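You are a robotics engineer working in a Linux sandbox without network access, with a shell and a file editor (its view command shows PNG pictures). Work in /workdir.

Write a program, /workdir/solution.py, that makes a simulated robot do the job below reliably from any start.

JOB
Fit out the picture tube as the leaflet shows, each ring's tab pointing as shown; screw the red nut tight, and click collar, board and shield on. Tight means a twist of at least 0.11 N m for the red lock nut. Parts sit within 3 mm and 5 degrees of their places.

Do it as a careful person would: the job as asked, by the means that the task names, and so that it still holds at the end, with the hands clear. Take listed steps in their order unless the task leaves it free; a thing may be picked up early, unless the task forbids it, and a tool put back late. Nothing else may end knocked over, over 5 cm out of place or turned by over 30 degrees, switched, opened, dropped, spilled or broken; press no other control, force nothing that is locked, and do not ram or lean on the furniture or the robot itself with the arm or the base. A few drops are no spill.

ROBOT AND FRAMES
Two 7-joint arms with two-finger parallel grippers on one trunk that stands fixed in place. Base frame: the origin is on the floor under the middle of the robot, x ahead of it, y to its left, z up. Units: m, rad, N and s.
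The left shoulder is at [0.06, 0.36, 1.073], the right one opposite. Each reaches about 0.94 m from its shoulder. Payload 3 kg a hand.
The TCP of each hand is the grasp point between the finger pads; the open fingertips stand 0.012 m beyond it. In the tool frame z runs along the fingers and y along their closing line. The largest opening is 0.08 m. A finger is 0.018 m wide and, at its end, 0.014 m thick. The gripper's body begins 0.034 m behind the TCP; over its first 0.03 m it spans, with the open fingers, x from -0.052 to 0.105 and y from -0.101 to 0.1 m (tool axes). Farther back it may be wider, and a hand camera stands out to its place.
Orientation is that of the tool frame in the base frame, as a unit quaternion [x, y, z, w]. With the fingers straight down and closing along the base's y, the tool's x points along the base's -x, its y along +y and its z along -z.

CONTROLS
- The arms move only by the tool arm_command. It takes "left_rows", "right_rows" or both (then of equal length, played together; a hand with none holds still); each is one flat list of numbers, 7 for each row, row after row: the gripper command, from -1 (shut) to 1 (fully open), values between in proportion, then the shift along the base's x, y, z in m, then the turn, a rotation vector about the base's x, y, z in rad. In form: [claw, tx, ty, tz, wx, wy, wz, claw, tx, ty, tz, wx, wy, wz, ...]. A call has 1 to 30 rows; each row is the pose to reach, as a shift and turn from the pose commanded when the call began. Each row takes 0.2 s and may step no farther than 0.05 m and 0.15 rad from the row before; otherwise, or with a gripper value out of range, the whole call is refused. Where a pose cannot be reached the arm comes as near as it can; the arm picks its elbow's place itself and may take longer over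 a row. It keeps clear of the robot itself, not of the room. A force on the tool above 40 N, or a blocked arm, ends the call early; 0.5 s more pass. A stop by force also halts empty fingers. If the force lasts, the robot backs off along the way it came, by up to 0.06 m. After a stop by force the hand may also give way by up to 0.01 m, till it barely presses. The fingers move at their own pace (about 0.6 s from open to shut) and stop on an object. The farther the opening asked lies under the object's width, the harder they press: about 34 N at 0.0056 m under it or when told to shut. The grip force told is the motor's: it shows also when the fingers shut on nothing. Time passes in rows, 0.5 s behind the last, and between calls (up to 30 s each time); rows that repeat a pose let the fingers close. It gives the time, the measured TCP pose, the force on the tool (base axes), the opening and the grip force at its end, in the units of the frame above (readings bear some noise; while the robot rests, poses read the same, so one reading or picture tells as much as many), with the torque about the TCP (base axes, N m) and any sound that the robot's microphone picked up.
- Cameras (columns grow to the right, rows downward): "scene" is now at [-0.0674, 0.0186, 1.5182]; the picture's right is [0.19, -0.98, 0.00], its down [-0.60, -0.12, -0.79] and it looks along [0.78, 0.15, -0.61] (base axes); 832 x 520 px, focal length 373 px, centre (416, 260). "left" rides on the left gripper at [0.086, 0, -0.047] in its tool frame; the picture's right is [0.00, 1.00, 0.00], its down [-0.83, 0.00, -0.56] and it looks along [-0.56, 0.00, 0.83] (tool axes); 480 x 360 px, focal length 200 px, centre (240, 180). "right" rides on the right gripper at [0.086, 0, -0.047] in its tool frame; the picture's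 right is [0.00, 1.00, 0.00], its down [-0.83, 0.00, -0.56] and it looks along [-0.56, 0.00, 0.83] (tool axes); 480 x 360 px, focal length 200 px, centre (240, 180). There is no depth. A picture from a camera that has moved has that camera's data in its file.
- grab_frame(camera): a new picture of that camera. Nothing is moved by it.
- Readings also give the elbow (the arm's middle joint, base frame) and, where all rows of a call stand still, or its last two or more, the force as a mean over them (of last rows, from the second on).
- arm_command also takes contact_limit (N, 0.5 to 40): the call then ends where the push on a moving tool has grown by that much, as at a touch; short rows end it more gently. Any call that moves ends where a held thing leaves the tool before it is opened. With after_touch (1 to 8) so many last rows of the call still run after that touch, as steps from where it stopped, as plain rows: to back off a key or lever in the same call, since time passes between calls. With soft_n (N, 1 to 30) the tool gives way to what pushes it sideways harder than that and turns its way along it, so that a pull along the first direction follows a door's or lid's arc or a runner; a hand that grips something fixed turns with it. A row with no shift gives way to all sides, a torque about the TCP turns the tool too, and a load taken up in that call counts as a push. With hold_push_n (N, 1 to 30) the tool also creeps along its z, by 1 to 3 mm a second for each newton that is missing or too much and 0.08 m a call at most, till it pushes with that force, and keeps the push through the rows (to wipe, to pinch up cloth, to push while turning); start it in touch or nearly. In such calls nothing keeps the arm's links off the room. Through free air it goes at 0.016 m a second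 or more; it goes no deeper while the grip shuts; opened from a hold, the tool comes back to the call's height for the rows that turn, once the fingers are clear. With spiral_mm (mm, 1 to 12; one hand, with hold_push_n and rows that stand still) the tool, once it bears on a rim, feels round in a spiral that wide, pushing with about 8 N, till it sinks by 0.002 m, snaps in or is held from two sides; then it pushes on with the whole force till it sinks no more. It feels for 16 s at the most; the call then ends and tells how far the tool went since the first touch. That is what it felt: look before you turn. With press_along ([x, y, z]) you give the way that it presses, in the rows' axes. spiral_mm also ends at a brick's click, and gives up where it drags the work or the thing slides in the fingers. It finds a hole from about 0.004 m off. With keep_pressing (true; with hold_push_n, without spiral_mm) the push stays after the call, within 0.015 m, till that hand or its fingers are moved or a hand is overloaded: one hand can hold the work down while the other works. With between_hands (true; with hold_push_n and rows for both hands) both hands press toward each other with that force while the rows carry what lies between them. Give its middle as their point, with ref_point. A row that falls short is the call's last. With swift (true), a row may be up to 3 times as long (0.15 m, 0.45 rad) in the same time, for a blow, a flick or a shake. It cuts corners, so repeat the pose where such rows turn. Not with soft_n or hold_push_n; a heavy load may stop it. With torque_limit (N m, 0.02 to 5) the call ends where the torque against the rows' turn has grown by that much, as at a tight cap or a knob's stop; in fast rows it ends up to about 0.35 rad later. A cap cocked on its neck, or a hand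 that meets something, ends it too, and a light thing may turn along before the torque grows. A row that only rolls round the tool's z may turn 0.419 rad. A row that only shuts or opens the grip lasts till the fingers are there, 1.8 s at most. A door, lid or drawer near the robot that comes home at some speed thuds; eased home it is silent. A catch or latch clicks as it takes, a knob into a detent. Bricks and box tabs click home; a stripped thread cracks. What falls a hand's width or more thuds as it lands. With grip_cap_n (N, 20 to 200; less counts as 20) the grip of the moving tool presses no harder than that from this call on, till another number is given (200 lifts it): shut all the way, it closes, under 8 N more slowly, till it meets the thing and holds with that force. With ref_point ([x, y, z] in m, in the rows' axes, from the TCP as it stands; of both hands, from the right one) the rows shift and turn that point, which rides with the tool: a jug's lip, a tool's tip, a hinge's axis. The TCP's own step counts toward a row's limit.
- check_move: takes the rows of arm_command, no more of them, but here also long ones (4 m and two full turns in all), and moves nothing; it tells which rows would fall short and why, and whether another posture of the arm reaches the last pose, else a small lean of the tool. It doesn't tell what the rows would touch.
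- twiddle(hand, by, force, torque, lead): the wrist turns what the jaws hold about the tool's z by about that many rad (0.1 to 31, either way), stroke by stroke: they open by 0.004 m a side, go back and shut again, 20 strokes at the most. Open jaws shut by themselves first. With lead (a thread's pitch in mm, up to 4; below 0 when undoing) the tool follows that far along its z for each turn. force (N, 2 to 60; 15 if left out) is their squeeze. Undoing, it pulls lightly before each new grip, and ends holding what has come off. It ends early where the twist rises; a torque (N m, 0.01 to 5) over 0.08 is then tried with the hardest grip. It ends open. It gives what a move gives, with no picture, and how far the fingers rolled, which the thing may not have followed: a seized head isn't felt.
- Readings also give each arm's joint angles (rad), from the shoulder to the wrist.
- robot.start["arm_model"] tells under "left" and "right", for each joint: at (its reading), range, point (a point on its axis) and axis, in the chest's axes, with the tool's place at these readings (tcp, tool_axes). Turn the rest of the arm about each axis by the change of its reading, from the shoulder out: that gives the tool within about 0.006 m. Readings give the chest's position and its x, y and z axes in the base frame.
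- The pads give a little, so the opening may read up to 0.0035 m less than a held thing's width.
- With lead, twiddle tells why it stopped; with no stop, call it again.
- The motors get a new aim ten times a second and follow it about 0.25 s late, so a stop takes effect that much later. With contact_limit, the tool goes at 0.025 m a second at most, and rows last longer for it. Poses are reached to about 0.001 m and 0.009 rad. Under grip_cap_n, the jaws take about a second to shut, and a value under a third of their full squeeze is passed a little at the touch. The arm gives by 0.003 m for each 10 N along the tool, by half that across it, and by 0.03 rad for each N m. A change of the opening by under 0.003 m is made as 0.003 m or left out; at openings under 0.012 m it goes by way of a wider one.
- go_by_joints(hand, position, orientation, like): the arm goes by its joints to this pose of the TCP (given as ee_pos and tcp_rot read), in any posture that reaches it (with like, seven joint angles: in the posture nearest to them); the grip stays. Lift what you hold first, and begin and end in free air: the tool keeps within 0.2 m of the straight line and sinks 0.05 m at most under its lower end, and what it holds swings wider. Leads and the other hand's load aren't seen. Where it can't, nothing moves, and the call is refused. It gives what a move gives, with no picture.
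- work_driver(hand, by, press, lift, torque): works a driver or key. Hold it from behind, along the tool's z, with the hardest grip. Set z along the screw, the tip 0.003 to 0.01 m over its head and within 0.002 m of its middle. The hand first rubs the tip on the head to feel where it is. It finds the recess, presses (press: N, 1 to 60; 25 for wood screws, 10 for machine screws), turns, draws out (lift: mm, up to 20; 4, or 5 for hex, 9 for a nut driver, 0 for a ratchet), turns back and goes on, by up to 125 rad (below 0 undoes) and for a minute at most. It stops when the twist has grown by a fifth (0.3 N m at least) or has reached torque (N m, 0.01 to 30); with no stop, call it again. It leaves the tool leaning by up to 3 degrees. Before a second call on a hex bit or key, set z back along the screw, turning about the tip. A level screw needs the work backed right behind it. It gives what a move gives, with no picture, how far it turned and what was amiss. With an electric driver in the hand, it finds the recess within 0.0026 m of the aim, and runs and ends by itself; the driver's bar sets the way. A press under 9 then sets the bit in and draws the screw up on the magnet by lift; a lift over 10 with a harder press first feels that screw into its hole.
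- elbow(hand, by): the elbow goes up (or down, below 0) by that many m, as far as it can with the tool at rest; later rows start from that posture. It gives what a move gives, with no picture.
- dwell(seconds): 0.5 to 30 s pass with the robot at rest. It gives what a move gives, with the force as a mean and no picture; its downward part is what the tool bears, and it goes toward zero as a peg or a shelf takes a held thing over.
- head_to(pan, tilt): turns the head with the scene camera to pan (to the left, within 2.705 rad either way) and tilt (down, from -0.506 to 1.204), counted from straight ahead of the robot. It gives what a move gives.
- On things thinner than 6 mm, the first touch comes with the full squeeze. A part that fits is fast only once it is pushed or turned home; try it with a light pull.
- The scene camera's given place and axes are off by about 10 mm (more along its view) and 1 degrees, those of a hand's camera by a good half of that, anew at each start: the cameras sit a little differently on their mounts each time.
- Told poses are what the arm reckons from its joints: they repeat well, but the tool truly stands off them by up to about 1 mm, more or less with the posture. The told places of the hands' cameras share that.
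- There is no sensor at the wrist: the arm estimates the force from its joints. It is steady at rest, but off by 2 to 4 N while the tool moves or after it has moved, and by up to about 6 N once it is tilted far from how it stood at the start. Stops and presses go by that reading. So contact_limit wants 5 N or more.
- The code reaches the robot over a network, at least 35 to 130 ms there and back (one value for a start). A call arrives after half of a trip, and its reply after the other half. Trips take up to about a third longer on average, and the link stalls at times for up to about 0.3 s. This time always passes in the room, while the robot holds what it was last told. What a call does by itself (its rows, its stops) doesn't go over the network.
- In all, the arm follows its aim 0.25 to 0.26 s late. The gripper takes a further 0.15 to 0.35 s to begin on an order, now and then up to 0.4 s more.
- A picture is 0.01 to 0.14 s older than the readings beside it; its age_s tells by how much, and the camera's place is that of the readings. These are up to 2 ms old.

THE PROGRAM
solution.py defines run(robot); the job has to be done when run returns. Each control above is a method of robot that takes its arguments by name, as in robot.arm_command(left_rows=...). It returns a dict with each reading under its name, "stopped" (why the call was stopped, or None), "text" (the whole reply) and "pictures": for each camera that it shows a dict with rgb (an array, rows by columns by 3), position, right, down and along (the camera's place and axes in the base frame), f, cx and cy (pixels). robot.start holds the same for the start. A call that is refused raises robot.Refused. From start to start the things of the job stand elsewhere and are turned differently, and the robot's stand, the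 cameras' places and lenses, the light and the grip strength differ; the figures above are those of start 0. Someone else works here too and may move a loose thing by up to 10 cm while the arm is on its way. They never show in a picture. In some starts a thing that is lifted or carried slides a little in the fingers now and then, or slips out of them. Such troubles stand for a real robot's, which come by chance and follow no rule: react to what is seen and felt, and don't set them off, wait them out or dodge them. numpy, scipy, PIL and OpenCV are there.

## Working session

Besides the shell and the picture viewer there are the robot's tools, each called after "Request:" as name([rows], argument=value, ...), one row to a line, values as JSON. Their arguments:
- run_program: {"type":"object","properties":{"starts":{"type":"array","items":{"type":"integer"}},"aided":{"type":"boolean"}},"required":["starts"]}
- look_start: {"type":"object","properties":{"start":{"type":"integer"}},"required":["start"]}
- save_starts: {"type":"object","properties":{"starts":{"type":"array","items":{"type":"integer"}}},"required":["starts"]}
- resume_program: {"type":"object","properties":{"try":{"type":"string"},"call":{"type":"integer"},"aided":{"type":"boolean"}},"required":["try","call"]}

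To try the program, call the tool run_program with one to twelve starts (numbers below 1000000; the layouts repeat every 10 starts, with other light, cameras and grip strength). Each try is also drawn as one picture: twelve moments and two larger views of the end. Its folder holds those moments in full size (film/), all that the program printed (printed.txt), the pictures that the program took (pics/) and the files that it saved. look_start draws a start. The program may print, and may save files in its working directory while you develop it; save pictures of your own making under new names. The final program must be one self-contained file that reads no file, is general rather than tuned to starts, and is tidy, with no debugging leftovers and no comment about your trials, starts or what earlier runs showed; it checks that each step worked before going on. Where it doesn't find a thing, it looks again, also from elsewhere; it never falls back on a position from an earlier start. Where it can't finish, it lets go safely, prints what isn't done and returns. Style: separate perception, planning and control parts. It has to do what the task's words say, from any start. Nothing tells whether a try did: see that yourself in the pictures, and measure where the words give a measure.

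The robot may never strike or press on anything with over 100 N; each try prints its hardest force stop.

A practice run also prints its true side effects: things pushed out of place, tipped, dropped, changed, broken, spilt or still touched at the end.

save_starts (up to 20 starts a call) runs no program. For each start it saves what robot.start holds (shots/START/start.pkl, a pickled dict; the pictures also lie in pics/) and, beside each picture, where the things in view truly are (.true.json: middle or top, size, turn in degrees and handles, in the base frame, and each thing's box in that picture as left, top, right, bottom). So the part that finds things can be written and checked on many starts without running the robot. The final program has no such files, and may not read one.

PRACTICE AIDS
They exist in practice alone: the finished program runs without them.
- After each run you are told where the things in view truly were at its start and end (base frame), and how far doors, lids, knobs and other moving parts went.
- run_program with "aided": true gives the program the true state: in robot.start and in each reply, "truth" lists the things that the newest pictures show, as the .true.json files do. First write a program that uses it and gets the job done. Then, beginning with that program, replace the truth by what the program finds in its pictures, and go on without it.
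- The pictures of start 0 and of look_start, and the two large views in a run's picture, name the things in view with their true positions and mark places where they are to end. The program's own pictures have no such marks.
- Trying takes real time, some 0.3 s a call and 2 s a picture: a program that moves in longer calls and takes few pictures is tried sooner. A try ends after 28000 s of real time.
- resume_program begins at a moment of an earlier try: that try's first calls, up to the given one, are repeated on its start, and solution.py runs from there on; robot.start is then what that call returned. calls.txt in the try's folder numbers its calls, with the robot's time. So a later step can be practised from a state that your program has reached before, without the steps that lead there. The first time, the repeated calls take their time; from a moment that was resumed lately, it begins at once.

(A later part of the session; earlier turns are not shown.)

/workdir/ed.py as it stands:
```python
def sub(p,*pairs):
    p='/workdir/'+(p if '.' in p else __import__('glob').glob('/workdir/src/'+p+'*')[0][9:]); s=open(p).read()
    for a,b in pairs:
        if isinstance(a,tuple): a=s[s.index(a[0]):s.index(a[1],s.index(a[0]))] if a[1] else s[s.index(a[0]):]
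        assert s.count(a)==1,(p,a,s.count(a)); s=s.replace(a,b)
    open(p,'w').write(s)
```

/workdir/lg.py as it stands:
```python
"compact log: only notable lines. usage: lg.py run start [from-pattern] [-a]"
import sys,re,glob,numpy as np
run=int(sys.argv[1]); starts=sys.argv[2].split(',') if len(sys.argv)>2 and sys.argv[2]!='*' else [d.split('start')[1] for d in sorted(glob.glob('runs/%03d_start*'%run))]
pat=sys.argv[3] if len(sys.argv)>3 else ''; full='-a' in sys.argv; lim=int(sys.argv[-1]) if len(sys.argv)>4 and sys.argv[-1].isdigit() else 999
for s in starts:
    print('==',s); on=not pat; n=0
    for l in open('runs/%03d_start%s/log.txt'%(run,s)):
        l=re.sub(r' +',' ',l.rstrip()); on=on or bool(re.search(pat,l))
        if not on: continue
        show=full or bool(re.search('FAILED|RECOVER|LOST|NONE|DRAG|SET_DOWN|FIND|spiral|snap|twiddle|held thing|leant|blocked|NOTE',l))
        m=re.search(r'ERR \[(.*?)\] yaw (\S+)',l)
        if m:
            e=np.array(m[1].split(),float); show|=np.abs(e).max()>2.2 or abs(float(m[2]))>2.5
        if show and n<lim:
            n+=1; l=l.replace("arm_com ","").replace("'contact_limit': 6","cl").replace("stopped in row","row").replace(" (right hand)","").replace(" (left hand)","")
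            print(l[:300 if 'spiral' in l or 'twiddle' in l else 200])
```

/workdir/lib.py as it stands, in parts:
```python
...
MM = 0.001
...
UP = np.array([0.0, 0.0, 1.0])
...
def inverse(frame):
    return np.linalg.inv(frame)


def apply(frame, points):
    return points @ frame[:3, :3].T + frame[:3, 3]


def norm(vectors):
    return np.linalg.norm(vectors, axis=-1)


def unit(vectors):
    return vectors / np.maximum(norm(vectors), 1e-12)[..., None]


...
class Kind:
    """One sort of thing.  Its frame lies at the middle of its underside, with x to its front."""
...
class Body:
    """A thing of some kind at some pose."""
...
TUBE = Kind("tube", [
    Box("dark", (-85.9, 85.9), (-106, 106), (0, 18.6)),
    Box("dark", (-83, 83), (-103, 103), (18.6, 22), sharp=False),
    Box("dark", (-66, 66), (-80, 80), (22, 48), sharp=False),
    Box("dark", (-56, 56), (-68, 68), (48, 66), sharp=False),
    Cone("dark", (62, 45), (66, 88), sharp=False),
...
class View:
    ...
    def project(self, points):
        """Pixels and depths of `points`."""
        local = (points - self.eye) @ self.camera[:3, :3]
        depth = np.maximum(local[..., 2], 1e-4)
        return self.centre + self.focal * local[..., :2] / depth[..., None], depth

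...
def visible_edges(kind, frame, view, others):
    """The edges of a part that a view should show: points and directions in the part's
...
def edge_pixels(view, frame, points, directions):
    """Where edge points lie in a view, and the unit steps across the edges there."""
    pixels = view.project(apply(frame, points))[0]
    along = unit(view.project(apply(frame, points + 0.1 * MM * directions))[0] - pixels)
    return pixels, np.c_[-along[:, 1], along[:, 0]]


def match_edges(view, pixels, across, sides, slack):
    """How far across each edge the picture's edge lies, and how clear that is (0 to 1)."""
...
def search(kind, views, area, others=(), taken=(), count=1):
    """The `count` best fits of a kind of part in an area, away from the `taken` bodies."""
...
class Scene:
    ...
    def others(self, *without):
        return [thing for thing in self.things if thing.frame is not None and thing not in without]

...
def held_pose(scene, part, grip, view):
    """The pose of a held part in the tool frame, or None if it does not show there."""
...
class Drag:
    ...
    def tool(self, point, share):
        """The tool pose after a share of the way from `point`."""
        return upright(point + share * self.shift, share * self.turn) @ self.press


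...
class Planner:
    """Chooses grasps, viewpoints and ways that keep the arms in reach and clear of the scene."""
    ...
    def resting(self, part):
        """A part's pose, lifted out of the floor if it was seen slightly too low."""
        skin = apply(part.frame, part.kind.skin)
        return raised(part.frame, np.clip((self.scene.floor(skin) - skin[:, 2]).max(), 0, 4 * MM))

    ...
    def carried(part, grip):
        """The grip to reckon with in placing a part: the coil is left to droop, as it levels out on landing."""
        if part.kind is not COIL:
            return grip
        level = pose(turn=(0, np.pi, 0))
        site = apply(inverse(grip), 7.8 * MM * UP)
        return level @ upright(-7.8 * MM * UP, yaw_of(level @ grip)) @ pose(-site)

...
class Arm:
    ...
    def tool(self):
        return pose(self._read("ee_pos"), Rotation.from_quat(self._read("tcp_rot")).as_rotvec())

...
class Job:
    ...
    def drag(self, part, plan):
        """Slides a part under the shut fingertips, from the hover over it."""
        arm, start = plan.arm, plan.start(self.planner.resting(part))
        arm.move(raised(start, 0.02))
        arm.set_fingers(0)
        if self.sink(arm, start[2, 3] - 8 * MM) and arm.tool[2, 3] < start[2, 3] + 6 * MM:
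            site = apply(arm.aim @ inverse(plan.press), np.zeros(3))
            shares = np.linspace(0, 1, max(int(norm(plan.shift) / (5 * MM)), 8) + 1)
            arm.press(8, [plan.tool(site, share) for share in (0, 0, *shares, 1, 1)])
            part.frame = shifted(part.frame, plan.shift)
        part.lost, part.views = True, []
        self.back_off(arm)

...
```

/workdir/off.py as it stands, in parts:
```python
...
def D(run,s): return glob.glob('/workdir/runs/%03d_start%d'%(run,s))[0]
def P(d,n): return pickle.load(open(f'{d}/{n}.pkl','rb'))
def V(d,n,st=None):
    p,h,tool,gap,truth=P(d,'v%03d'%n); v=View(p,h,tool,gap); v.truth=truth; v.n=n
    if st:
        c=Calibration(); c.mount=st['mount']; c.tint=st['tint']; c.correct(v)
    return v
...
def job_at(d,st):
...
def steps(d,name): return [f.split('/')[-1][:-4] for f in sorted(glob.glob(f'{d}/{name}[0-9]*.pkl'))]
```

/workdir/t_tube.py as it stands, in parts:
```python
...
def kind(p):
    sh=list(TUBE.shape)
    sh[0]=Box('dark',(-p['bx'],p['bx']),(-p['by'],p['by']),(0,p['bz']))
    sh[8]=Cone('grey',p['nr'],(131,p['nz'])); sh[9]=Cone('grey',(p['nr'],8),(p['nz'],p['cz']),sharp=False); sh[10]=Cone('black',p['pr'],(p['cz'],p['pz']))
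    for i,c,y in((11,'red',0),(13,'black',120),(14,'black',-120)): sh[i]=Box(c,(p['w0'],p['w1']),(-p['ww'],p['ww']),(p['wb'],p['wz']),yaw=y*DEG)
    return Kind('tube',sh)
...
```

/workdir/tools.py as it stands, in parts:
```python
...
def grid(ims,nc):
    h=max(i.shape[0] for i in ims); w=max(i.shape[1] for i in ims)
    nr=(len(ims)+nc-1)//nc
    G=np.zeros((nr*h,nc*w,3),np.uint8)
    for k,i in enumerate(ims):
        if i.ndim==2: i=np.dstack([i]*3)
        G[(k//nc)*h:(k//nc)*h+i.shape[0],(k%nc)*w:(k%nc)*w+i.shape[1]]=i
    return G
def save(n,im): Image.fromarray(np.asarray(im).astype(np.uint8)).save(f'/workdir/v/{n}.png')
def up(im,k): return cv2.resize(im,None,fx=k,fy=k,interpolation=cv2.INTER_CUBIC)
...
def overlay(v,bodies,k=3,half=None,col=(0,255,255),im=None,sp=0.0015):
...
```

```bash
cd /workdir && python3 - <<'E'
from ed import sub
sub('54',("""        skin = apply(part.frame, part.kind.skin)
        return raised""","""        skin = np.r_[apply(part.frame, part.kind.skin), [part.frame[:3, 3]]]
        return raised"""))
sub('70',("max(int(norm(plan.shift) / (5 * MM)), 8) + 1)","np.clip(int(norm(plan.shift) / (5 * MM)), 8, 25) + 1)"))
E
python3 lg.py 22 22,23,29 'ATTEMPT coil' -a 46 | cut -c1-230 | awk '/ATTEMPT yoke/{skip=1} /^==/{skip=0} !skip'
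```

```text
== 22
 64 c32 ATTEMPT coil
 64 c32 APPROACH yoke
 69 c36 confirm v19 yoke [638.2, 463.5, 869.4] y-133 t5 ERR [-0.6 1.1 -0.7] yaw 28 tilt 6 | 0.48/0.46 0.54/0.60 0.51/0.60 0.47/0.47 0.52/0.61 0.50/0.60
 77 c40 confirm v21 yoke [639.7, 463.3, 869.0] y-125 t6 ERR [ 0.2 0.9 -1.2] yaw 36 tilt 6 | 0.44/0.39 0.53/0.62 0.53/0.59 0.44/0.37 0.53/0.53 0.51/0.53
 77 c40 TAKE yoke left yaw 315 lean 0 cost 0.2 goal [0.705, 0.403, 0.861]
 83 c43 l {cl} [632.2, 466.6, 938.7] F [-0.9, -1.4, 3.1] gap 0.043 J3 0.108 []
 87 c47 held_pose v22 yoke [640.6, 464.6, 915.6] y-125 t6 ERR [ 1. 1.3 -0.6] yaw 36 tilt 6 dNONE | 0.51/0.45 0.52/0.47
 87 c47 SET_DOWN
 92 c49 held_pose v23 yoke [704.4, 403.0, 890.1] y1 t0 ERR [-1.6 1.1 -0.9] yaw 36 tilt 1 dNONE | 0.62/0.47 0.62/0.50
 95 c51 l {cl} [705.6, 402.4, 934.2] F [0.5, -1.5, -0.9] gap 0.0288 J3 -0.077 ['row 5: TOUCH']
 99 c54 APPROACH coil
 102 c58 confirm v25 coil [709.6, 396.8, 859.9] y68 t0 ERR [-0.4 -0.2 -0.1] yaw 0 tilt 0 | 0.89/0.91 0.88/0.91 0.74/0.83 0.76/0.82
 102 c58 TAKE coil left yaw 265 lean 0 cost 1.4 goal [0.729, 0.155, 0.882]
 108 c62 l {cl} [788.4, 446.8, 872.5] F [0.1, -1.9, 1.8] gap 0.0238 J3 -0.122 ['row 6: TOUCH']
 113 c67 held_pose v26 coil [712.0, 397.4, 894.9] y69 t7 ERR [-0.3 -0.1 -1.1] yaw 0 tilt 8 d[-2.6 0.7 13.1 -7.1 -0.9 -1. ] | 0.93/0.61 0.93/0.87
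 113 c67 LINE_UP
 121 c69 held_pose v27 coil [726.0, 155.3, 1110.5] y-176 t12 ERR [ 1. 0.2 -1.6] yaw -0 tilt 13 d[ 0.1 1.7 7. -4.9 0. -0. ] | 0.92/0.77 0.90/0.78
 121 c69 track_tube v27 [729.6, 155.5, 859.6] y-176 t0 ERR [ 0.5 0.5 -0.4] yaw 0 tilt 0 | 0.52/0.82
 124 c72 PUT_ON
 131 c73 l {cl} [650.0, 204.8, 991.6] F [0.6, -2.6, 1.7] gap 0.009 J3 -0.162 []
 134 c74 l {cl} [650.6, 204.1, 942.6] F [1.6, -1.8, 1.1] gap 0.009 J3 -0.201 []
 137 c77 fitted_pose v28 coil [726.7, 155.1, 881.6] y-175 t0 ERR [-0.3 0.1 -0.4] yaw -0 tilt 0 off[-2.9 -0.4 0.1 -0.1 -0. 0.5] | 0.87/0.76 0.83/0.73 0.66/0.77 0.64/0.61
 137 c77 track_tube v28 [730.0, 155.7, 859.6] y-176 t0 ERR [ 0.9 0.7 -0.4] yaw -0 tilt 0 | 0.64/0.53
 144 c80 fitted_pose v29 coil [726.6, 155.4, 881.7] y-175 t1 ERR [-0.4 0.5 -0.3] yaw -0 tilt 0 off[-3.3 -0.3 0.1 -0.5 0.2 0.7] | 0.81/0.76 0.82/0.76 0.74/0.67 0.33/0.34
 144 c80 track_tube v29 [730.0, 155.7, 859.6] y-176 t0 ERR [ 0.9 0.7 -0.4] yaw -0 tilt 0 LOST | 0.48/0.39
 148 c82 fitted_pose v30 coil [726.6, 155.3, 881.9] y-175 t1 ERR [-0.4 0.3 -0.1] yaw -0 tilt 0 off[-3.4 -0.4 0.3 -0.7 0.2 0.8] | 0.83/0.61 0.82/0.60 0.81/0.58 0.14/0.22
 148 c82 track_tube v30 [730.1, 155.5, 859.6] y-176 t0 ERR [ 1. 0.5 -0.4] yaw 0 tilt 0 | 0.44/0.51
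 148 c82 FAILED the coil is not in its place
 148 c82 RECOVER
 150 c83 ATTEMPT coil
 150 c83 CENTRE coil
 157 c85 DRAG coil right shift [ 3.5 0.2 -0. ] turn 0
 161 c88 r {cl} [645.9, 121.0, 903.2] F [1.0, -0.6, 0.4] gap 0.0 J3 0.246 ['row 6: TOUCH']
 164 c89 r {'hold_push_n': 8} [648.0, 121.9, 903.0] F [-4.4, -1.8, 8.2] gap 0.0 J3 0.244 []
 167 c92 fitted_pose v31 coil [729.9, 156.5, 881.6] y-175 t0 ERR [ 1. 0.5 -0.4] yaw 0 tilt 0 off[-0.2 1. 0. 0.3 0.2 1.1] | 0.80/0.83 0.77/0.78 0.62/0.67 0.49/0.59
 167 c92 track_tube v31 [732.0, 154.7, 859.6] y-176 t0 ERR [ 2.9 -0.3 -0.4] yaw -0 tilt 0 | 0.42/0.57
 169 c94 fitted_pose v32 coil [729.7, 156.2, 882.0] y-175 t0 ERR [0.7 0.2 0. ] yaw -0 tilt 0 off[-2.3 1.5 0.5 0.1 0. 1. ] | 0.73/0.64 0.74/0.63 0.58/0.52 0.51/0.44
 169 c94 track_tube v32 [731.7, 156.0, 859.6] y-176 t0 ERR [ 2.7 1. -0.4] yaw -0 tilt 0 | 0.51/0.68
 172 c96 fitted_pose v33 coil [728.9, 156.1, 882.5] y-175 t0 ERR [-0.1 0.1 0.5] yaw -0 tilt 0 off[-2.8 0.1 0.9 -0.1 0.3 0.9] | 0.74/0.64 0.77/0.63 0.68/0.61 0.51/0.43
 172 c96 track_tube v33 [731.5, 156.1, 859.6] y-176 t0 ERR [ 2.5 1.1 -0.4] yaw -0 tilt 0 | 0.46/0.50
 172 c96 FAILED the coil is not in its place
 172 c96 RECOVER
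 175 c97 ATTEMPT coil
 175 c97 CENTRE coil
 182 c99 DRAG coil left shift [ 2.6 0. -0. ] turn 0
 186 c102 l {cl} [642.4, 193.8, 903.1] F [-1.2, 1.0, 2.3] gap 0.0 J3 -0.494 ['row 6: TOUCH']
== 23
 66 c32 ATTEMPT coil
 66 c32 APPROACH coil
 70 c36 confirm v19 coil [785.7, 298.2, 859.7] y1 t0 ERR [-0.3 0.2 -0.3] yaw -0 tilt 0 | 0.91/0.87 0.89/0.86 0.83/0.94 0.81/0.94
 70 c36 TAKE coil left yaw -85 lean 0 cost 0.4 goal [0.705, 0.044, 0.882]
 75 c39 l {cl} [711.6, 242.5, 872.0] F [-0.4, 0.1, -1.1] gap 0.024 J3 0.202 ['row 6: TOUCH']
 80 c44 held_pose v20 coil [784.9, 295.3, 893.6] y-0 t8 ERR [ 0.6 -0.6 -1.4] yaw -0 tilt 8 d[-2.4 -1.1 12.9 7.4 -0.7 0.8] | 0.88/0.59 0.88/0.87
 80 c44 LINE_UP
 85 c46 held_pose v21 coil [702.6, 42.7, 1114.0] y4 t10 ERR [ 0.4 -1. -2.1] yaw -0 tilt 11 d[-0.9 -0.8 4. 2.7 -0.2 0.5] | 0.91/0.86 0.86/0.90
 85 c46 track_tube v21 [704.8, 44.3, 859.8] y-175 t0 ERR [-0.3 0.3 -0.2] yaw -0 tilt 0 | 0.63/0.93
 86 c47 PUT_ON
 93 c48 l {cl} [634.0, -14.8, 991.1] F [-0.6, 0.5, -1.6] gap 0.0088 J3 0.34 []
 96 c49 l {cl} [634.2, -14.7, 943.0] F [2.9, -1.1, -0.3] gap 0.0088 J3 0.326 []
 98 c52 fitted_pose v22 coil [701.9, 44.4, 881.6] y5 t0 ERR [-0.2 0.4 -0.4] yaw 1 tilt 0 off[-2.9 0.1 -0.1 0.1 -0.1 0.1] | 0.91/0.87 0.83/0.71 0.75/0.69 0.64/0.69
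 98 c52 track_tube v22 [704.9, 44.6, 859.8] y-175 t0 ERR [-0.2 0.7 -0.2] yaw -0 tilt 0 | 0.48/0.68
 101 c54 fitted_pose v23 coil [701.9, 44.1, 881.6] y5 t0 ERR [-0.1 0.1 -0.4] yaw 1 tilt 0 off[-3. -0.5 -0.2 -0.1 0. -0.1] | 0.84/0.74 0.83/0.73 0.73/0.71 0.53/0.56
 101 c54 track_tube v23 [704.9, 44.0, 859.8] y-175 t0 ERR [-0.1 0. -0.2] yaw -0 tilt 0 | 0.46/0.75
 105 c56 fitted_pose v24 coil [701.9, 43.9, 882.0] y5 t0 ERR [-0.1 -0.1 0. ] yaw 1 tilt 0 off[-3. -0.1 0.3 -0.4 0. -0. ] | 0.81/0.62 0.82/0.60 0.73/0.63 0.28/0.28
 105 c56 track_tube v24 [705.0, 44.0, 859.8] y-175 t0 ERR [-0.1 0. -0.2] yaw -0 tilt 0 | 0.42/0.73
 105 c56 FAILED the coil is not in its place
 105 c56 RECOVER
 107 c57 ATTEMPT coil
 107 c57 CENTRE coil
 114 c59 DRAG coil right shift [ 3. 0.1 -0. ] turn 0
 118 c62 r {cl} [616.3, 37.0, 902.2] F [-0.5, 0.4, 0.1] gap 0.0 J3 0.274 ['row 6: TOUCH']
 121 c63 r {'hold_push_n': 8} [617.8, 37.8, 902.3] F [-4.9, -0.6, 8.3] gap 0.0 J3 0.271 []
 124 c66 fitted_pose v25 coil [705.3, 44.5, 881.9] y5 t0 ERR [ 1.3 0.5 -0.1] yaw -0 tilt 0 off[ 0.4 0.5 0.2 0.1 -0. 0.1] | 0.54/0.89 0.58/0.79 0.30/0.28 0.18/0.34
 124 c66 track_tube v25 [707.9, 44.6, 859.8] y-175 t0 ERR [ 2.8 0.6 -0.2] yaw -0 tilt 0 | 0.33/0.85
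 126 c68 fitted_pose v26 coil [705.0, 44.5, 882.3] y5 t0 ERR [1. 0.5 0.3] yaw -0 tilt 0 off[-2.9 -0.1 0.6 0. -0.2 0.1] | 0.62/0.68 0.60/0.67 0.31/0.28 0.20/0.25
 126 c68 track_tube v26 [707.8, 44.2, 859.8] y-176 t0 ERR [ 2.8 0.2 -0.2] yaw -1 tilt 0 | 0.42/0.69
 130 c70 fitted_pose v27 coil [704.1, 44.7, 882.6] y4 t0 ERR [0.1 0.7 0.6] yaw -1 tilt 0 off[-3.7 0.5 0.8 -0.3 -0. -0.1] | 0.67/0.69 0.66/0.69 0.37/0.38 0.20/0.27
 130 c70 track_tube v27 [707.8, 44.1, 859.8] y-176 t0 ERR [ 2.7 0.2 -0.2] yaw -1 tilt 0 | 0.42/0.50
 130 c70 FAILED the coil is not in its place
 130 c70 RECOVER
 132 c71 ATTEMPT coil
 132 c71 CENTRE coil
 136 c72 DRAG coil right shift [ 3.6 -0.6 -0. ] turn 0
 140 c75 r {cl} [618.9, 82.4, 903.9] F [0.4, -0.3, 0.5] gap 0.0 J3 0.349 ['row 6: TOUCH']
 143 c76 r {'hold_push_n': 8} [620.2, 82.8, 903.7] F [-5.8, -1.4, 7.3] gap 0.0 J3 0.346 []
 146 c79 fitted_pose v28 coil [707.8, 44.6, 882.2] y4 t0 ERR [ 0.8 -0.4 0.2] yaw -1 tilt 0 off[ 0.1 0.5 0.5 0.2 0. -0. ] | 0.47/0.78 0.44/0.73 0.40/0.26 0.25/0.45
 146 c79 track_tube v28 [707.9, 43.4, 859.8] y-175 t0 ERR [ 2.8 -0.5 -0.2] yaw -0 tilt 0 | 0.28/0.52
 146 c79 APPROACH board
 160 c85 confirm v30 board [945.8, 396.0, 864.2] y-4 t21 ERR [ 0.7 -0.2 -0.3] yaw -1 tilt 21 | 0.40/0.59 0.42/0.78 0.37/0.53 0.40/0.78
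 160 c85 DRAG board left shift [-130. 0. 0.] turn 20
 164 c88 l {cl} [943.3, 409.2, 898.1] F [-1.7, -1.7, 0.5] gap 0.0 J3 -0.312 ['row 6: TOUCH']
 164 c88 FAILED arm_command was refused: rows must be a list of 7 to 210 entries
 164 c88 RECOVER
== 29
 65 c32 ATTEMPT coil
 65 c32 APPROACH coil
 71 c36 confirm v19 coil [668.8, 409.8, 860.2] y2 t0 ERR [-0.2 -0.2 0.2] yaw 0 tilt 0 | 0.86/0.81 0.86/0.83 0.88/0.91 0.87/0.92
 71 c36 TAKE coil left yaw -95 lean 0 cost 0.4 goal [0.723, 0.166, 0.882]
 76 c39 l {cl} [591.8, 462.0, 872.8] F [0.4, 0.3, 0.7] gap 0.0238 J3 0.201 ['row 6: TOUCH']
 80 c44 held_pose v20 coil [669.0, 409.9, 906.5] y3 t1 ERR [ 0. -1.1 -0.5] yaw -1 tilt 0 d[ 0.2 0.7 0.3 0.6 -0.7 -0.8] | 0.93/0.91 0.80/0.43
 80 c44 LINE_UP
 85 c46 held_pose v21 coil [721.6, 166.0, 1124.8] y-2 t3 ERR [-0.2 -1. -0.2] yaw -0 tilt 3 d[ 0.3 -0.2 3.9 2.4 0.3 -0.2] | 0.93/0.90 0.73/0.67
 85 c46 track_tube v21 [722.8, 165.6, 860.3] y178 t0 ERR [-0.3 -0.5 0.3] yaw -0 tilt 0 | 0.67/0.91
 88 c49 PUT_ON
 95 c50 l {cl} [649.8, 224.2, 988.3] F [-0.4, 0.6, -0.1] gap 0.0091 J3 0.374 []
 97 c51 l {cl} [649.6, 224.1, 942.9] F [-1.2, 0.5, -0.4] gap 0.0091 J3 0.405 []
 100 c54 fitted_pose v22 coil [721.3, 166.4, 881.9] y-3 t0 ERR [-0.7 -0.6 -0.1] yaw -1 tilt 0 off[-1.5 0.8 -0.4 0.1 0.3 -0.3] | 0.93/0.87 0.90/0.81 0.84/0.81 0.77/0.62
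 100 c54 track_tube v22 [722.8, 164.8, 860.3] y178 t0 ERR [-0.3 -1.3 0.3] yaw -0 tilt 0 | 0.44/0.71
 102 c56 fitted_pose v23 coil [721.3, 166.4, 881.9] y-3 t0 ERR [-0.6 -0.6 -0.1] yaw -1 tilt 0 off[-1.4 1.7 -0.4 0.1 0.4 -0.2] | 0.88/0.79 0.86/0.80 0.85/0.77 0.74/0.62
 102 c56 track_tube v23 [722.9, 164.8, 860.3] y178 t0 ERR [-0.2 -1.3 0.3] yaw -0 tilt 0 | 0.43/0.69
 106 c58 fitted_pose v24 coil [721.4, 166.3, 882.8] y-3 t1 ERR [-0.5 -0.7 0.8] yaw -1 tilt 0 off[-1.4 1.6 0.5 -0.5 0.5 -0.2] | 0.84/0.74 0.83/0.77 0.84/0.77 0.69/0.65
 106 c58 track_tube v24 [722.9, 164.8, 860.3] y178 t0 ERR [-0.1 -1.2 0.3] yaw -0 tilt 0 | 0.40/0.63
 106 c58 FAILED the coil is not in its place
 106 c58 RECOVER
 109 c59 ATTEMPT coil
 109 c59 CENTRE coil
 113 c60 DRAG coil left shift [ 1.5 -1.5 -0. ] turn 0
 117 c63 l {cl} [670.3, 268.1, 903.5] F [-1.2, -1.2, 0.3] gap 0.0 J3 0.33 ['row 6: TOUCH']
 120 c64 l {'hold_push_n': 8} [671.3, 267.7, 903.3] F [-5.6, 2.3, 8.1] gap 0.0 J3 0.33 []
 123 c67 fitted_pose v25 coil [722.5, 165.4, 881.5] y-3 t0 ERR [-0.5 -0.6 -0.5] yaw -1 tilt 0 off[-0.4 0.6 -0.8 0.3 0.3 -0.4] | 0.78/0.96 0.77/0.95 0.67/0.74 0.06/0.32
 123 c67 track_tube v25 [723.9, 164.0, 860.3] y178 t0 ERR [ 0.9 -2.1 0.3] yaw -0 tilt 0 | 0.64/0.75
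 125 c69 fitted_pose v26 coil [722.5, 166.0, 882.0] y-3 t0 ERR [-0.5 -0. -0. ] yaw -1 tilt 0 off[-1.4 2.1 -0.3 0.4 0.2 -0.4] | 0.76/0.82 0.78/0.82 0.73/0.79 0.56/0.60
 125 c69 track_tube v26 [723.9, 164.2, 860.3] y178 t0 ERR [ 0.9 -1.8 0.3] yaw -0 tilt 0 | 0.59/0.70
 129 c71 fitted_pose v27 coil [722.5, 165.7, 882.4] y-3 t0 ERR [-0.5 -0.3 0.4] yaw -1 tilt 0 off[-1.4 1.5 0.1 -0. 0.1 -0.4] | 0.74/0.74 0.75/0.76 0.73/0.77 0.48/0.48
 129 c71 track_tube v27 [724.0, 164.6, 860.3] y178 t0 ERR [ 1. -1.5 0.3] yaw -0 tilt 0 | 0.56/0.63
 129 c71 FAILED the coil is not in its place
 129 c71 RECOVER
 132 c72 ATTEMPT coil
 132 c72 CENTRE coil
 134 c73 DRAG coil left shift [ 1.5 -1.2 -0. ] turn 0
 138 c76 l {cl} [642.0, 213.1, 903.6] F [-0.7, -0.6, 0.7] gap 0.0 J3 0.199 ['row 6: TOUCH']
 141 c77 l {'hold_push_n': 8} [643.2, 212.7, 903.6] F [-4.0, 2.8, 8.6] gap 0.0 J3 0.197 []
 144 c80 fitted_pose v28 coil [724.1, 165.0, 882.5] y-2 t1 ERR [ 0. -1.1 0.5] yaw -0 tilt 0 off[ 0.1 0.4 0.2 0.5 -0.1 0.2] | 0.70/0.85 0.70/0.64 0.58/0.69 0.55/0.62
 144 c80 track_tube v28 [725.2, 165.2, 860.3] y178 t0 ERR [ 2.2 -0.8 0.3] yaw -0 tilt 0 | 0.50/0.45
```

```bash
cd /workdir && grep -n "def overlay" -A22 tools.py; grep -n "def grid\|def save\|def up" -A4 tools.py; cat > t.py <<'E'
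from off import *
d=D(22,23); st,(ns,sl)=P(d,'track_tube027'); st0=P(d,'track_tube024')[0]
ims=[]
for n in (22,25,26,27):
    v=V(d,n,st); ims.append(up(v.rgb,2))
save(grid(ims,2),'a')
E
OMP_NUM_THREADS=1 python3 t.py
```

```text
82:def overlay(v,bodies,k=3,half=None,col=(0,255,255),im=None,sp=0.0015):
83-    import lib
84-    im=up(v.rgb,k).copy() if im is None else im; allp=[]
85-    for shape,T in bodies:
86-        for s in shape:
87-            P=lib.apply(T,s.edges(lib.apply(lib.inverse(T),v.eye),sp)[0]); d=lib.norm(P-v.eye)
88-            r,_,_=lib.cast([lib.Body(lib.Kind('x',a),b) for a,b in bodies],v.eye,(P-v.eye)/d[:,None]); P=P[r>d-0.0015]
89-            q=(v.project(P)[0]+0.5)*k-0.5; allp.append(q)
90-            for x,y in q:
91-                if 0<=x<im.shape[1]-1 and 0<=y<im.shape[0]-1: im[int(round(y)),int(round(x))]=col
92-    q=np.concatenate(allp); c=(q.min(0)+q.max(0))/2
93-    if half is None: return im
94-    return cv2.getRectSubPix(im,(2*half,2*half),(float(round(c[0]))+.5,float(round(c[1]))+.5))
95-def tpose(t,kind):
96-    import lib
97-    c=np.array(t['centre']); yaw=np.radians(t['yaw']-90); T=lib.upright(c,yaw)
98-    lo,hi=kind.skin.min(0),kind.skin.max(0); m=(lo+hi)/2
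99-    if kind.name=='yoke': m=np.array([0,0,0.035])
100-    return T@lib.pose(-m)
101-def KINDS():
102-    import lib
103-    return {'picture tube':lib.TUBE,'blue degaussing coil':lib.COIL,'deflection yoke':lib.YOKE,'purple magnet ring':lib.PURPLE,'green magnet ring':lib.GREEN,'yellow magnet ring':lib.YELLOW,'white spacer':lib.SPACER,'red lock nut':lib.NUT,'steel neck collar':lib.COLLAR,'brown neck board':lib.BOARD,'tin shield':lib.SHIELD,'ring board':lib.TRAY}
104-def calibrated(s):
14:def grid(ims,nc):
15-    h=max(i.shape[0] for i in ims); w=max(i.shape[1] for i in ims)
16-    nr=(len(ims)+nc-1)//nc
17-    G=np.zeros((nr*h,nc*w,3),np.uint8)
18-    for k,i in enumerate(ims):
--
22:def save(n,im): Image.fromarray(np.asarray(im).astype(np.uint8)).save(f'/workdir/v/{n}.png')
23:def up(im,k): return cv2.resize(im,None,fx=k,fy=k,interpolation=cv2.INTER_CUBIC)
24-def pk(run,n):
25-    import glob
26-    d=glob.glob(f'/workdir/runs/{run}*')[0] if not str(run).startswith('/') else run
27-    return pickle.load(open(f'{d}/{n}.pkl','rb'))Traceback (most recent call last):
  File "/workdir/t.py", line 6, in <module>
    save(grid(ims,2),'a')
    ~~~~^^^^^^^^^^^^^^^^^
  File "/workdir/tools.py", line 22, in save
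    def save(n,im): Image.fromarray(np.asarray(im).astype(np.uint8)).save(f'/workdir/v/{n}.png')
                                    ~~~~~~~~~~~~~~~~~~~~~^^^^^^^^^^
ValueError: invalid literal for int() with base 10: np.str_('a')
```

View /workdir/v/a.png

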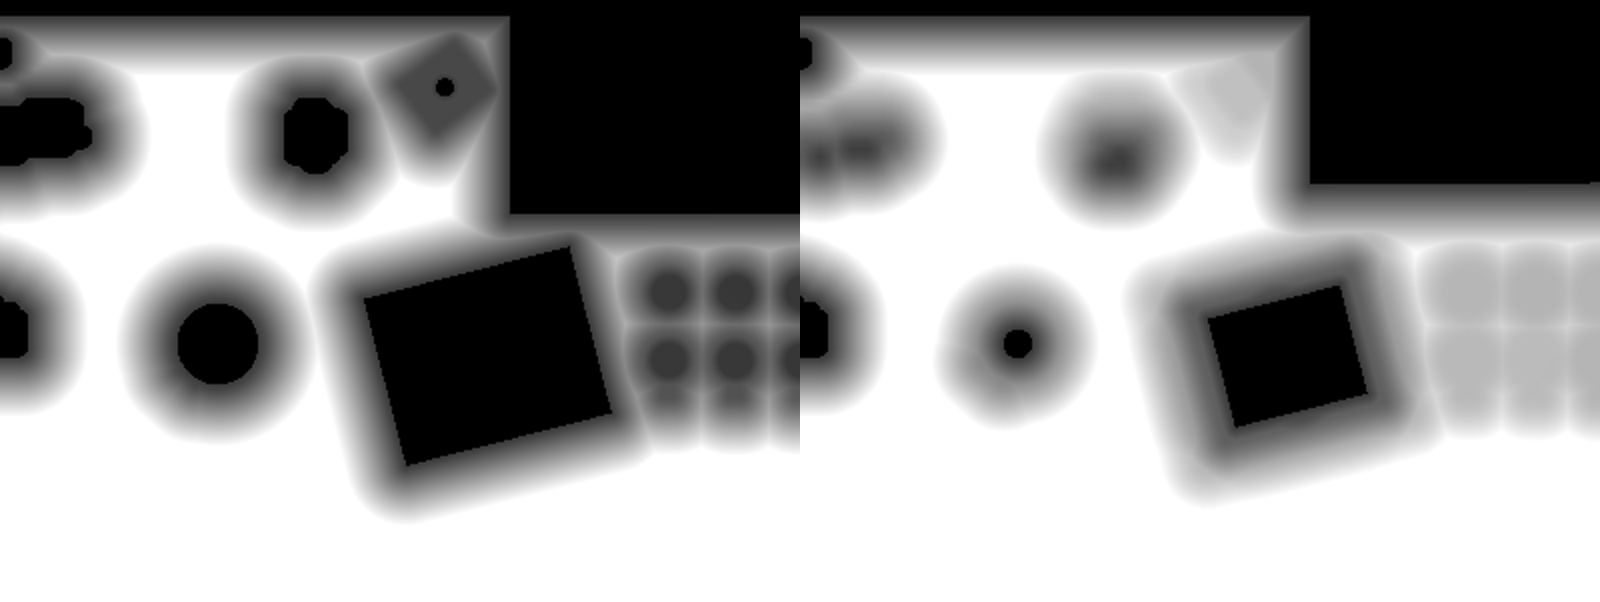

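```bash
cd /workdir && cat > t.py <<'E'
from off import *
d=D(22,23); st,(ns,sl)=P(d,'track_tube027'); st0=P(d,'track_tube024')[0]
ims=[]
for n in (22,25,26,27):
    v=V(d,n,st); ims.append(overlay(v,[(TUBE.shape,st0['frames'][0])],k=2,sp=0.003))
save('a',grid(ims,2))
E
OMP_NUM_THREADS=1 python3 t.py
```

```text
(no output)
```

View /workdir/v/a.png

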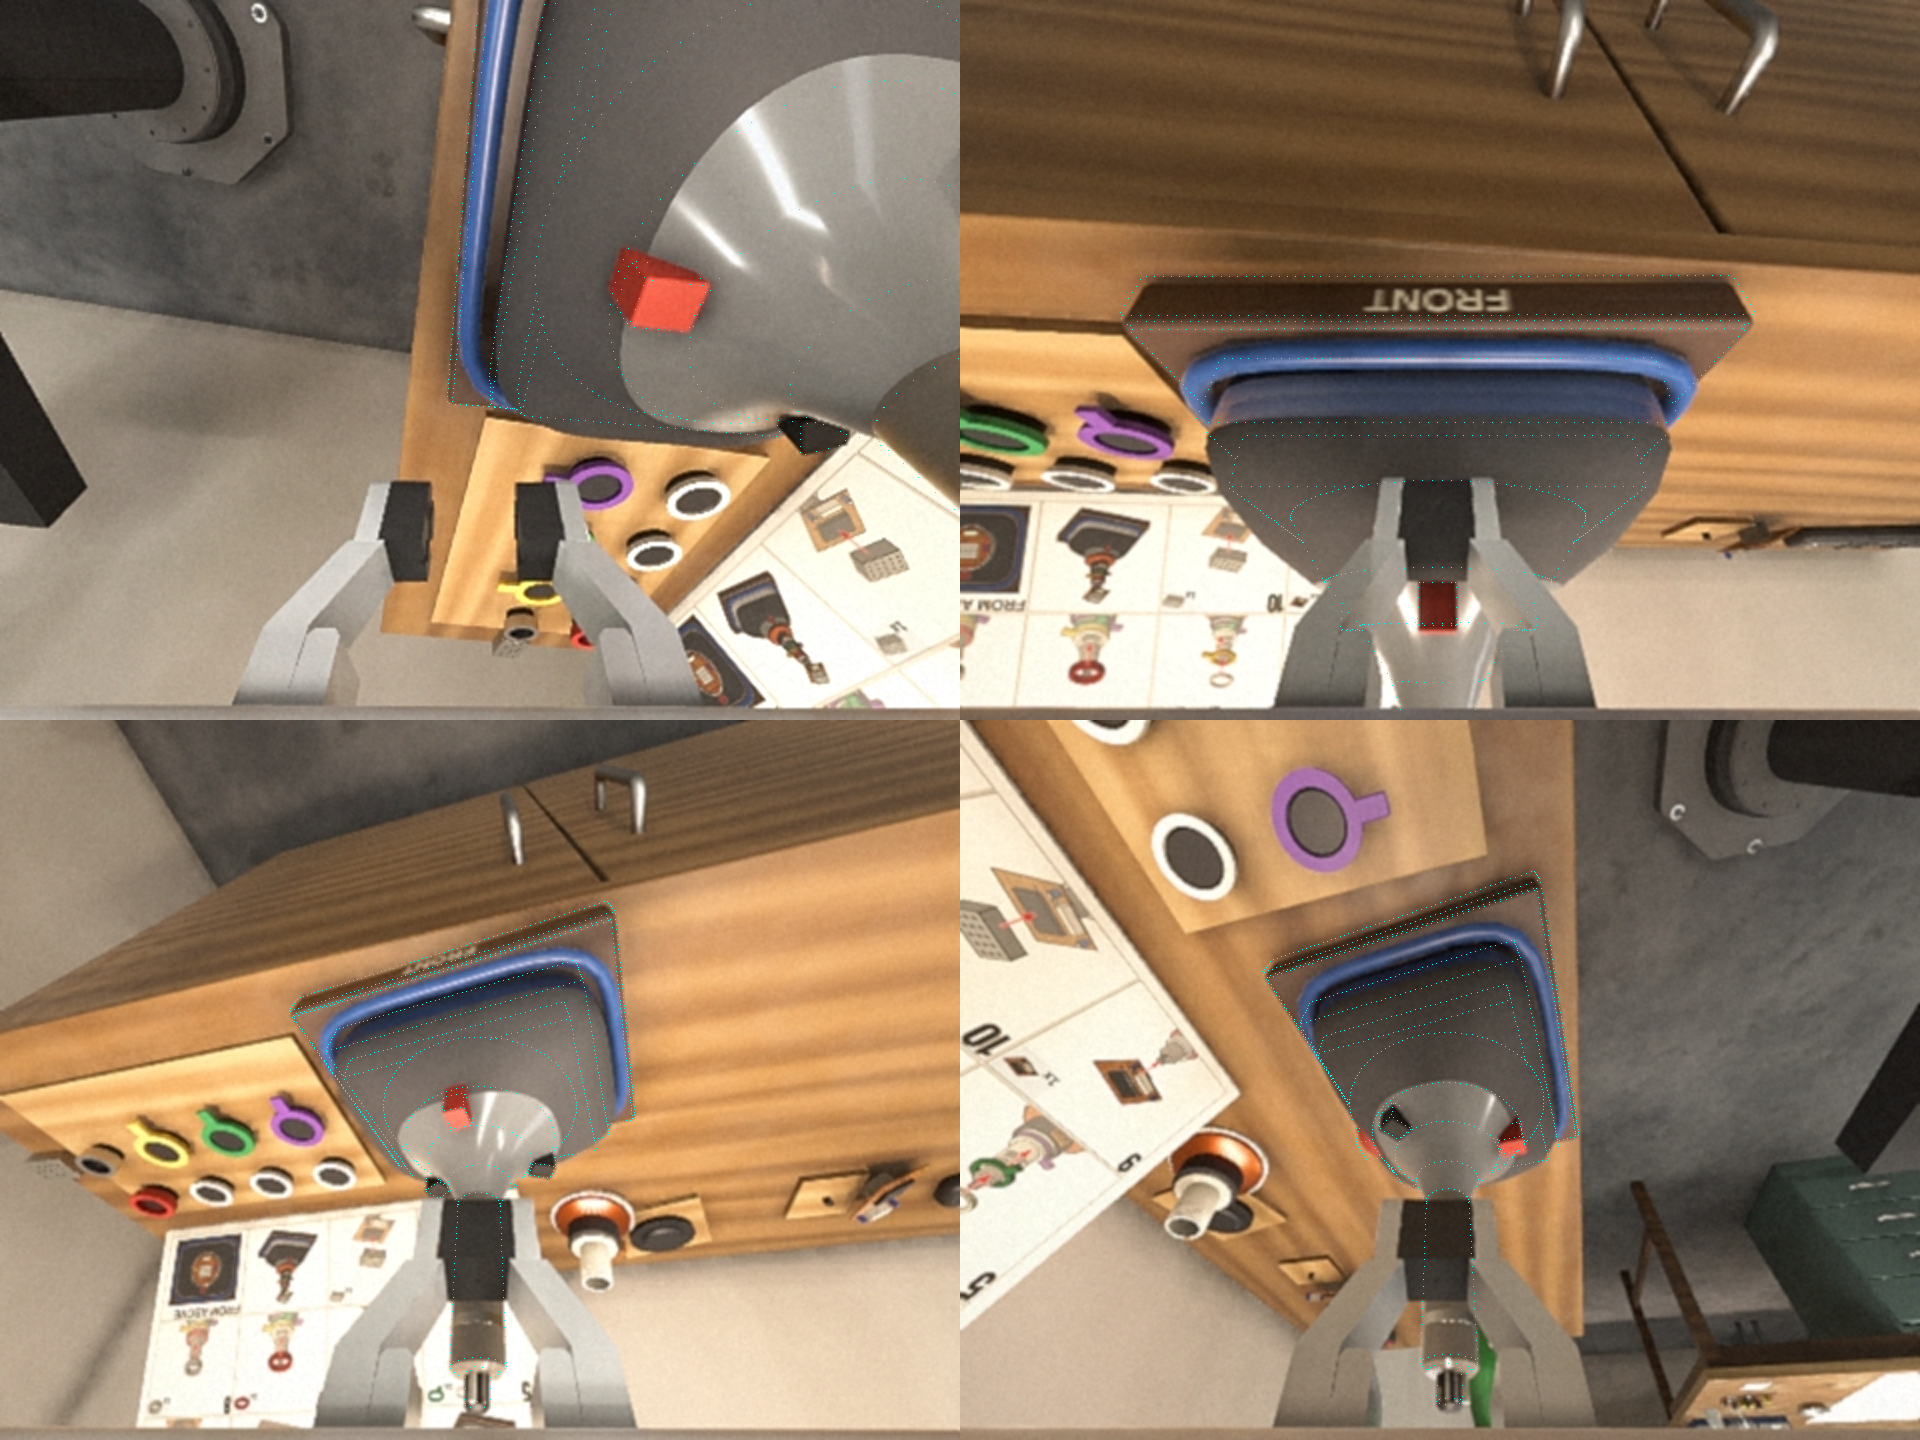

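```bash
cd /workdir && cat > t.py <<'E'
from off import *
import glob
rows=[]
base=Kind('b',[TUBE.shape[0]]); 
for s in (22,23,25,27,29):
    d=D(22,s); tt=steps(d,'track_tube'); st=P(d,tt[1])[0]; T=st['frames'][0]
    for name in tt[:14]:
        st,(ns,sl)=P(d,name); j=job_at(d,st); sc=j.scene
        n=ns[-1]; v=V(d,n,st)
        tr=[t for t in v.truth if t['name']=='picture tube']
        if not tr: continue
        F=T.copy(); F[:2,3]=(T[:2,3]+np.array(tr[0]['centre'][:2]))/2; F[2,3]=0.86
        rest=Body(Kind('r',sc.tube.kind.shape[2:]),F)
        p,dr,sides=visible_edges(base,F,v,[rest,*sc.others(sc.tube)])
        if len(p)<8: continue
        px,ac=edge_pixels(v,F,p,dr); miss,clear=match_edges(v,px,ac,sides,2.5)
        eye=apply(inverse(F),v.eye)
        nrm=unit(np.cross(dr,p-eye))
        q=(v.project(apply(F,p+0.1*MM*nrm))[0]-px); k=(q*ac).sum(1)/0.1   # px per mm
        off=miss/k
        for ax in (0,1):
            for sg in (-1,1):
                for z in (0,0.0186):
                    m=(np.abs(dr[:,1-ax])>.9)&(np.sign(p[:,ax])==sg)&(np.abs(p[:,2]-z)<1e-4)&(clear>0.2)
                    if m.sum()>10:
                        nn=nrm[m].mean(0); o=np.median(off[m])
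                        want=np.array([0,0,1. if z else -1.]); want[ax]=sg
                        if nn@want<0: nn,o=-nn,-o
                        rows.append((ax,z>0,np.degrees(np.arctan2(nn[2],sg*nn[ax])),o,np.median(np.abs(k[m])),s,n,v.hand=='left'))
R=np.array(rows)
for z in (0,1):
    print('top' if z else 'bottom')
    for lo in range(-180,180,15):
        m=(R[:,1]==z)&(R[:,2]>=lo)&(R[:,2]<lo+15)
        if m.any(): print(lo,m.sum(),'x',np.round(np.sort(R[m&(R[:,0]==0),3]),1),'y',np.round(np.sort(R[m&(R[:,0]==1),3]),1))
E
OMP_NUM_THREADS=1 python3 t.py
```

```text
bottom
-45 5 x [-2.  -0.3 -0.1  0.5] y [1.2]
-30 10 x [-1.6 -1.4 -1.4 -1.2 -1.  -0.9 -0.7] y [-0.7  2.6  3.9]
-15 11 x [-1.2 -1.1 -1.  -0.8 -0.4  0.6] y [-1.  -0.9 -0.6 -0.3  0.1]
0 4 x [-0.6  0.4  0.5  0.9] y []
top
-45 5 x [-2.  -1.2 -0.8  1.4] y [-1.4]
-30 10 x [-1.9 -1.7 -1.6 -1.6 -1.5 -1.2 -1. ] y [-1.9 -0.7  3. ]
-15 13 x [-0.3 -0.   0.   0.1  0.9  1.3] y [-1.8 -1.7 -1.6 -1.3 -1.1  0.3  0.8]
0 81 x [-1.4 -1.4 -1.2 -0.7 -0.6 -0.6 -0.6 -0.5 -0.5 -0.4 -0.4 -0.4 -0.4 -0.4 -0.3 -0.3 -0.3 -0.3 -0.3 -0.2 -0.2 -0.2 -0.2 -0.2 -0.2 -0.2 -0.1 -0.1 -0.1 -0.1 -0.1 -0.   0.   0.1  0.1  0.1  0.2  0.2  0.2
  0.3  0.3  0.3  0.4  0.5  0.6  0.8  0.8  0.9] y [-1.8 -1.6 -1.5 -0.7 -0.5 -0.4 -0.3 -0.3 -0.3 -0.2 -0.2 -0.2 -0.2 -0.1 -0.1 -0.1 -0.1 -0.1 -0.1 -0.  -0.  -0.  -0.   0.   0.1  0.1  0.2  0.5  0.6  0.7  0.7  0.8  0.8]
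15 73 x [-5.9 -2.  -2.  -1.9 -0.7 -0.5 -0.4 -0.4 -0.3 -0.3 -0.2 -0.2 -0.1 -0.1 -0.1 -0.1 -0.  -0.   0.   0.2  0.2  0.3  0.4  0.6  0.8  0.8  0.8  1.   1.   1.1  1.1  1.1  1.2  1.3  1.7  1.7] y [-0.7 -0.4 -0.4 -0.4 -0.4 -0.4 -0.3 -0.3 -0.3 -0.3 -0.3 -0.3 -0.3 -0.2 -0.2 -0.2 -0.1 -0.1 -0.1 -0.1  0.1  0.1  0.2  0.3  0.3  0.4  0.4  0.4  0.5  0.6  0.6  0.7  0.7  0.7  0.9  1.   1. ]
30 26 x [-0.3 -0.1 -0.   0.1  0.2  0.3  0.8  1.5  1.7  1.8] y [-0.5 -0.2 -0.   0.1  0.2  0.2  0.3  0.5  0.6  0.8  1.   1.1  1.3  1.4  1.5  2.8]
120 1 x [1.5] y []
```

```bash
cd /workdir && cat errs.py; ls runs | tr '\n' ' '; cat > t.py <<'E'
from off import *
import glob,re
for d in sorted(glob.glob('/workdir/runs/0[12][0-9]_start*')):
    try: L=open(d+'/log.txt').read()
    except: continue
    m=re.search(r'LINE_UP\n[^\n]*held_pose v(\d+) coil \[(.*?)\] y(\S+) t(\d+).*?fitted_pose v(\d+) coil.*?off\[(.*?)\]',L,re.S)
    if not m: continue
    try:
        st,(i,g,n)=P(d,'held_pose%03d'%int(m[1]))
    except Exception as e: continue
    j=job_at(d,st); v=V(d,n,st); coil=j.scene.parts[0]; g2=held_pose(j.scene,coil,g,v)
    if g2 is None: g2=g
    lev=Planner.carried(coil,g2)
    c=5*MM*UP
    dd=v.tool[:3,:3]@(apply(g2,c)-apply(lev,c))
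    away=unit((apply(v.tool@lev,c)-v.tool[:3,3])*[1,1,0]); side=np.cross(UP,away)
    off=np.array(m[6].split(),float)
    print(d[-12:],'tilt',m[4],'droop shift',np.r_[dd@away,dd@side]*1000,'final',np.r_[off[:3]@away,off[:3]@side],'yaw',off[5],'grasp',apply(inverse(lev),np.zeros(3))[:2]*1000)
E
OMP_NUM_THREADS=1 python3 t.py
```

```text
import re,glob,sys,numpy as np,collections
np.set_printoptions(precision=1,suppress=True,linewidth=200)
for f in sorted(sum([glob.glob('runs/%s_start*/log.txt'%r) for r in sys.argv[1:]],[])):
    E=collections.defaultdict(list); first=True
    for l in open(f):
        m=re.search(r'(confirm|held_pose|track_tube|fitted_pose) v\d+ ([a-z ]*)\[.*ERR \[(.*?)\]',l)
        if m and 'LOST' not in l and 'NONE' not in l:
            k=m[1][:4]+' '+m[2].strip().split(' ')[-1][:4]
            if m[1]=='track_tube' and first: k='GAUGE'; first=False
            E[k].append(np.array(m[3].split(),float))
    print(f[5:-8],' '.join('%s:%.1f'%(k,np.median(v,0)[2]) for k,v in E.items() if not k.startswith(('held','trac'))))
002_start4 003_start1 004_start1 005_start1 006_start1 007_start1 008_start1 009_start1 010_start1 011_start1 012_start1 013_start10 013_start11 013_start12 013_start13 013_start14 013_start15 013_start16 013_start17 013_start18 013_start19 014_start10 014_start11 014_start12 014_start13 014_start14 014_start15 014_start16 014_start19 015_start1 016_start1 017_start1 017_start5 017_start7 017_start9 018_start1 018_start5 018_start7 018_start9 019_start0 019_start21 019_start3 019_start8 020_start3 021_start8 022_start20 022_start22 022_start23 022_start24 022_start25 022_start26 022_start27 022_start29 s/018_start5 tilt 0 droop shift [0. 0.] final [-0.28  0.02] yaw 1.4 grasp [ 75.18 -54.63]
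s/018_start7 tilt 11 droop shift [-1.38  0.78] final [-1.68  0.47] yaw -0.2 grasp [-75.83 -54.44]
s/019_start0 tilt 1 droop shift [-0.08 -0.03] final [ 0.48 -1.21] yaw 1.5 grasp [-75.17  55.65]
/019_start21 tilt 2 droop shift [-0.12 -0.01] final [ 2.3  -1.42] yaw 1.1 grasp [74.16 53.41]
s/019_start3 tilt 1 droop shift [ 0.   -0.01] final [2.87 2.41] yaw -0.5 grasp [-75.25  53.96]
s/019_start8 tilt 6 droop shift [-0.49 -0.07] final [-1.05 -1.08] yaw 0.0 grasp [-75.53  55.9 ]
/022_start22 tilt 12 droop shift [-2.11 -1.  ] final [-2.26 -1.86] yaw 0.5 grasp [ 75.57 -54.06]
/022_start23 tilt 10 droop shift [-1.56  0.69] final [-2.19  1.91] yaw 0.1 grasp [-75.19 -53.12]
/022_start25 tilt 3 droop shift [-0.15  0.11] final [0.07 0.07] yaw 0.6 grasp [ 74.94 -54.51]
/022_start27 tilt 1 droop shift [ 0. -0.] final [-0.51 -0.03] yaw -0.9 grasp [-74.96 -55.15]
/022_start29 tilt 3 droop shift [-0.08 -0.05] final [-1.67 -0.32] yaw -0.3 grasp [-75.27  55.98]
```

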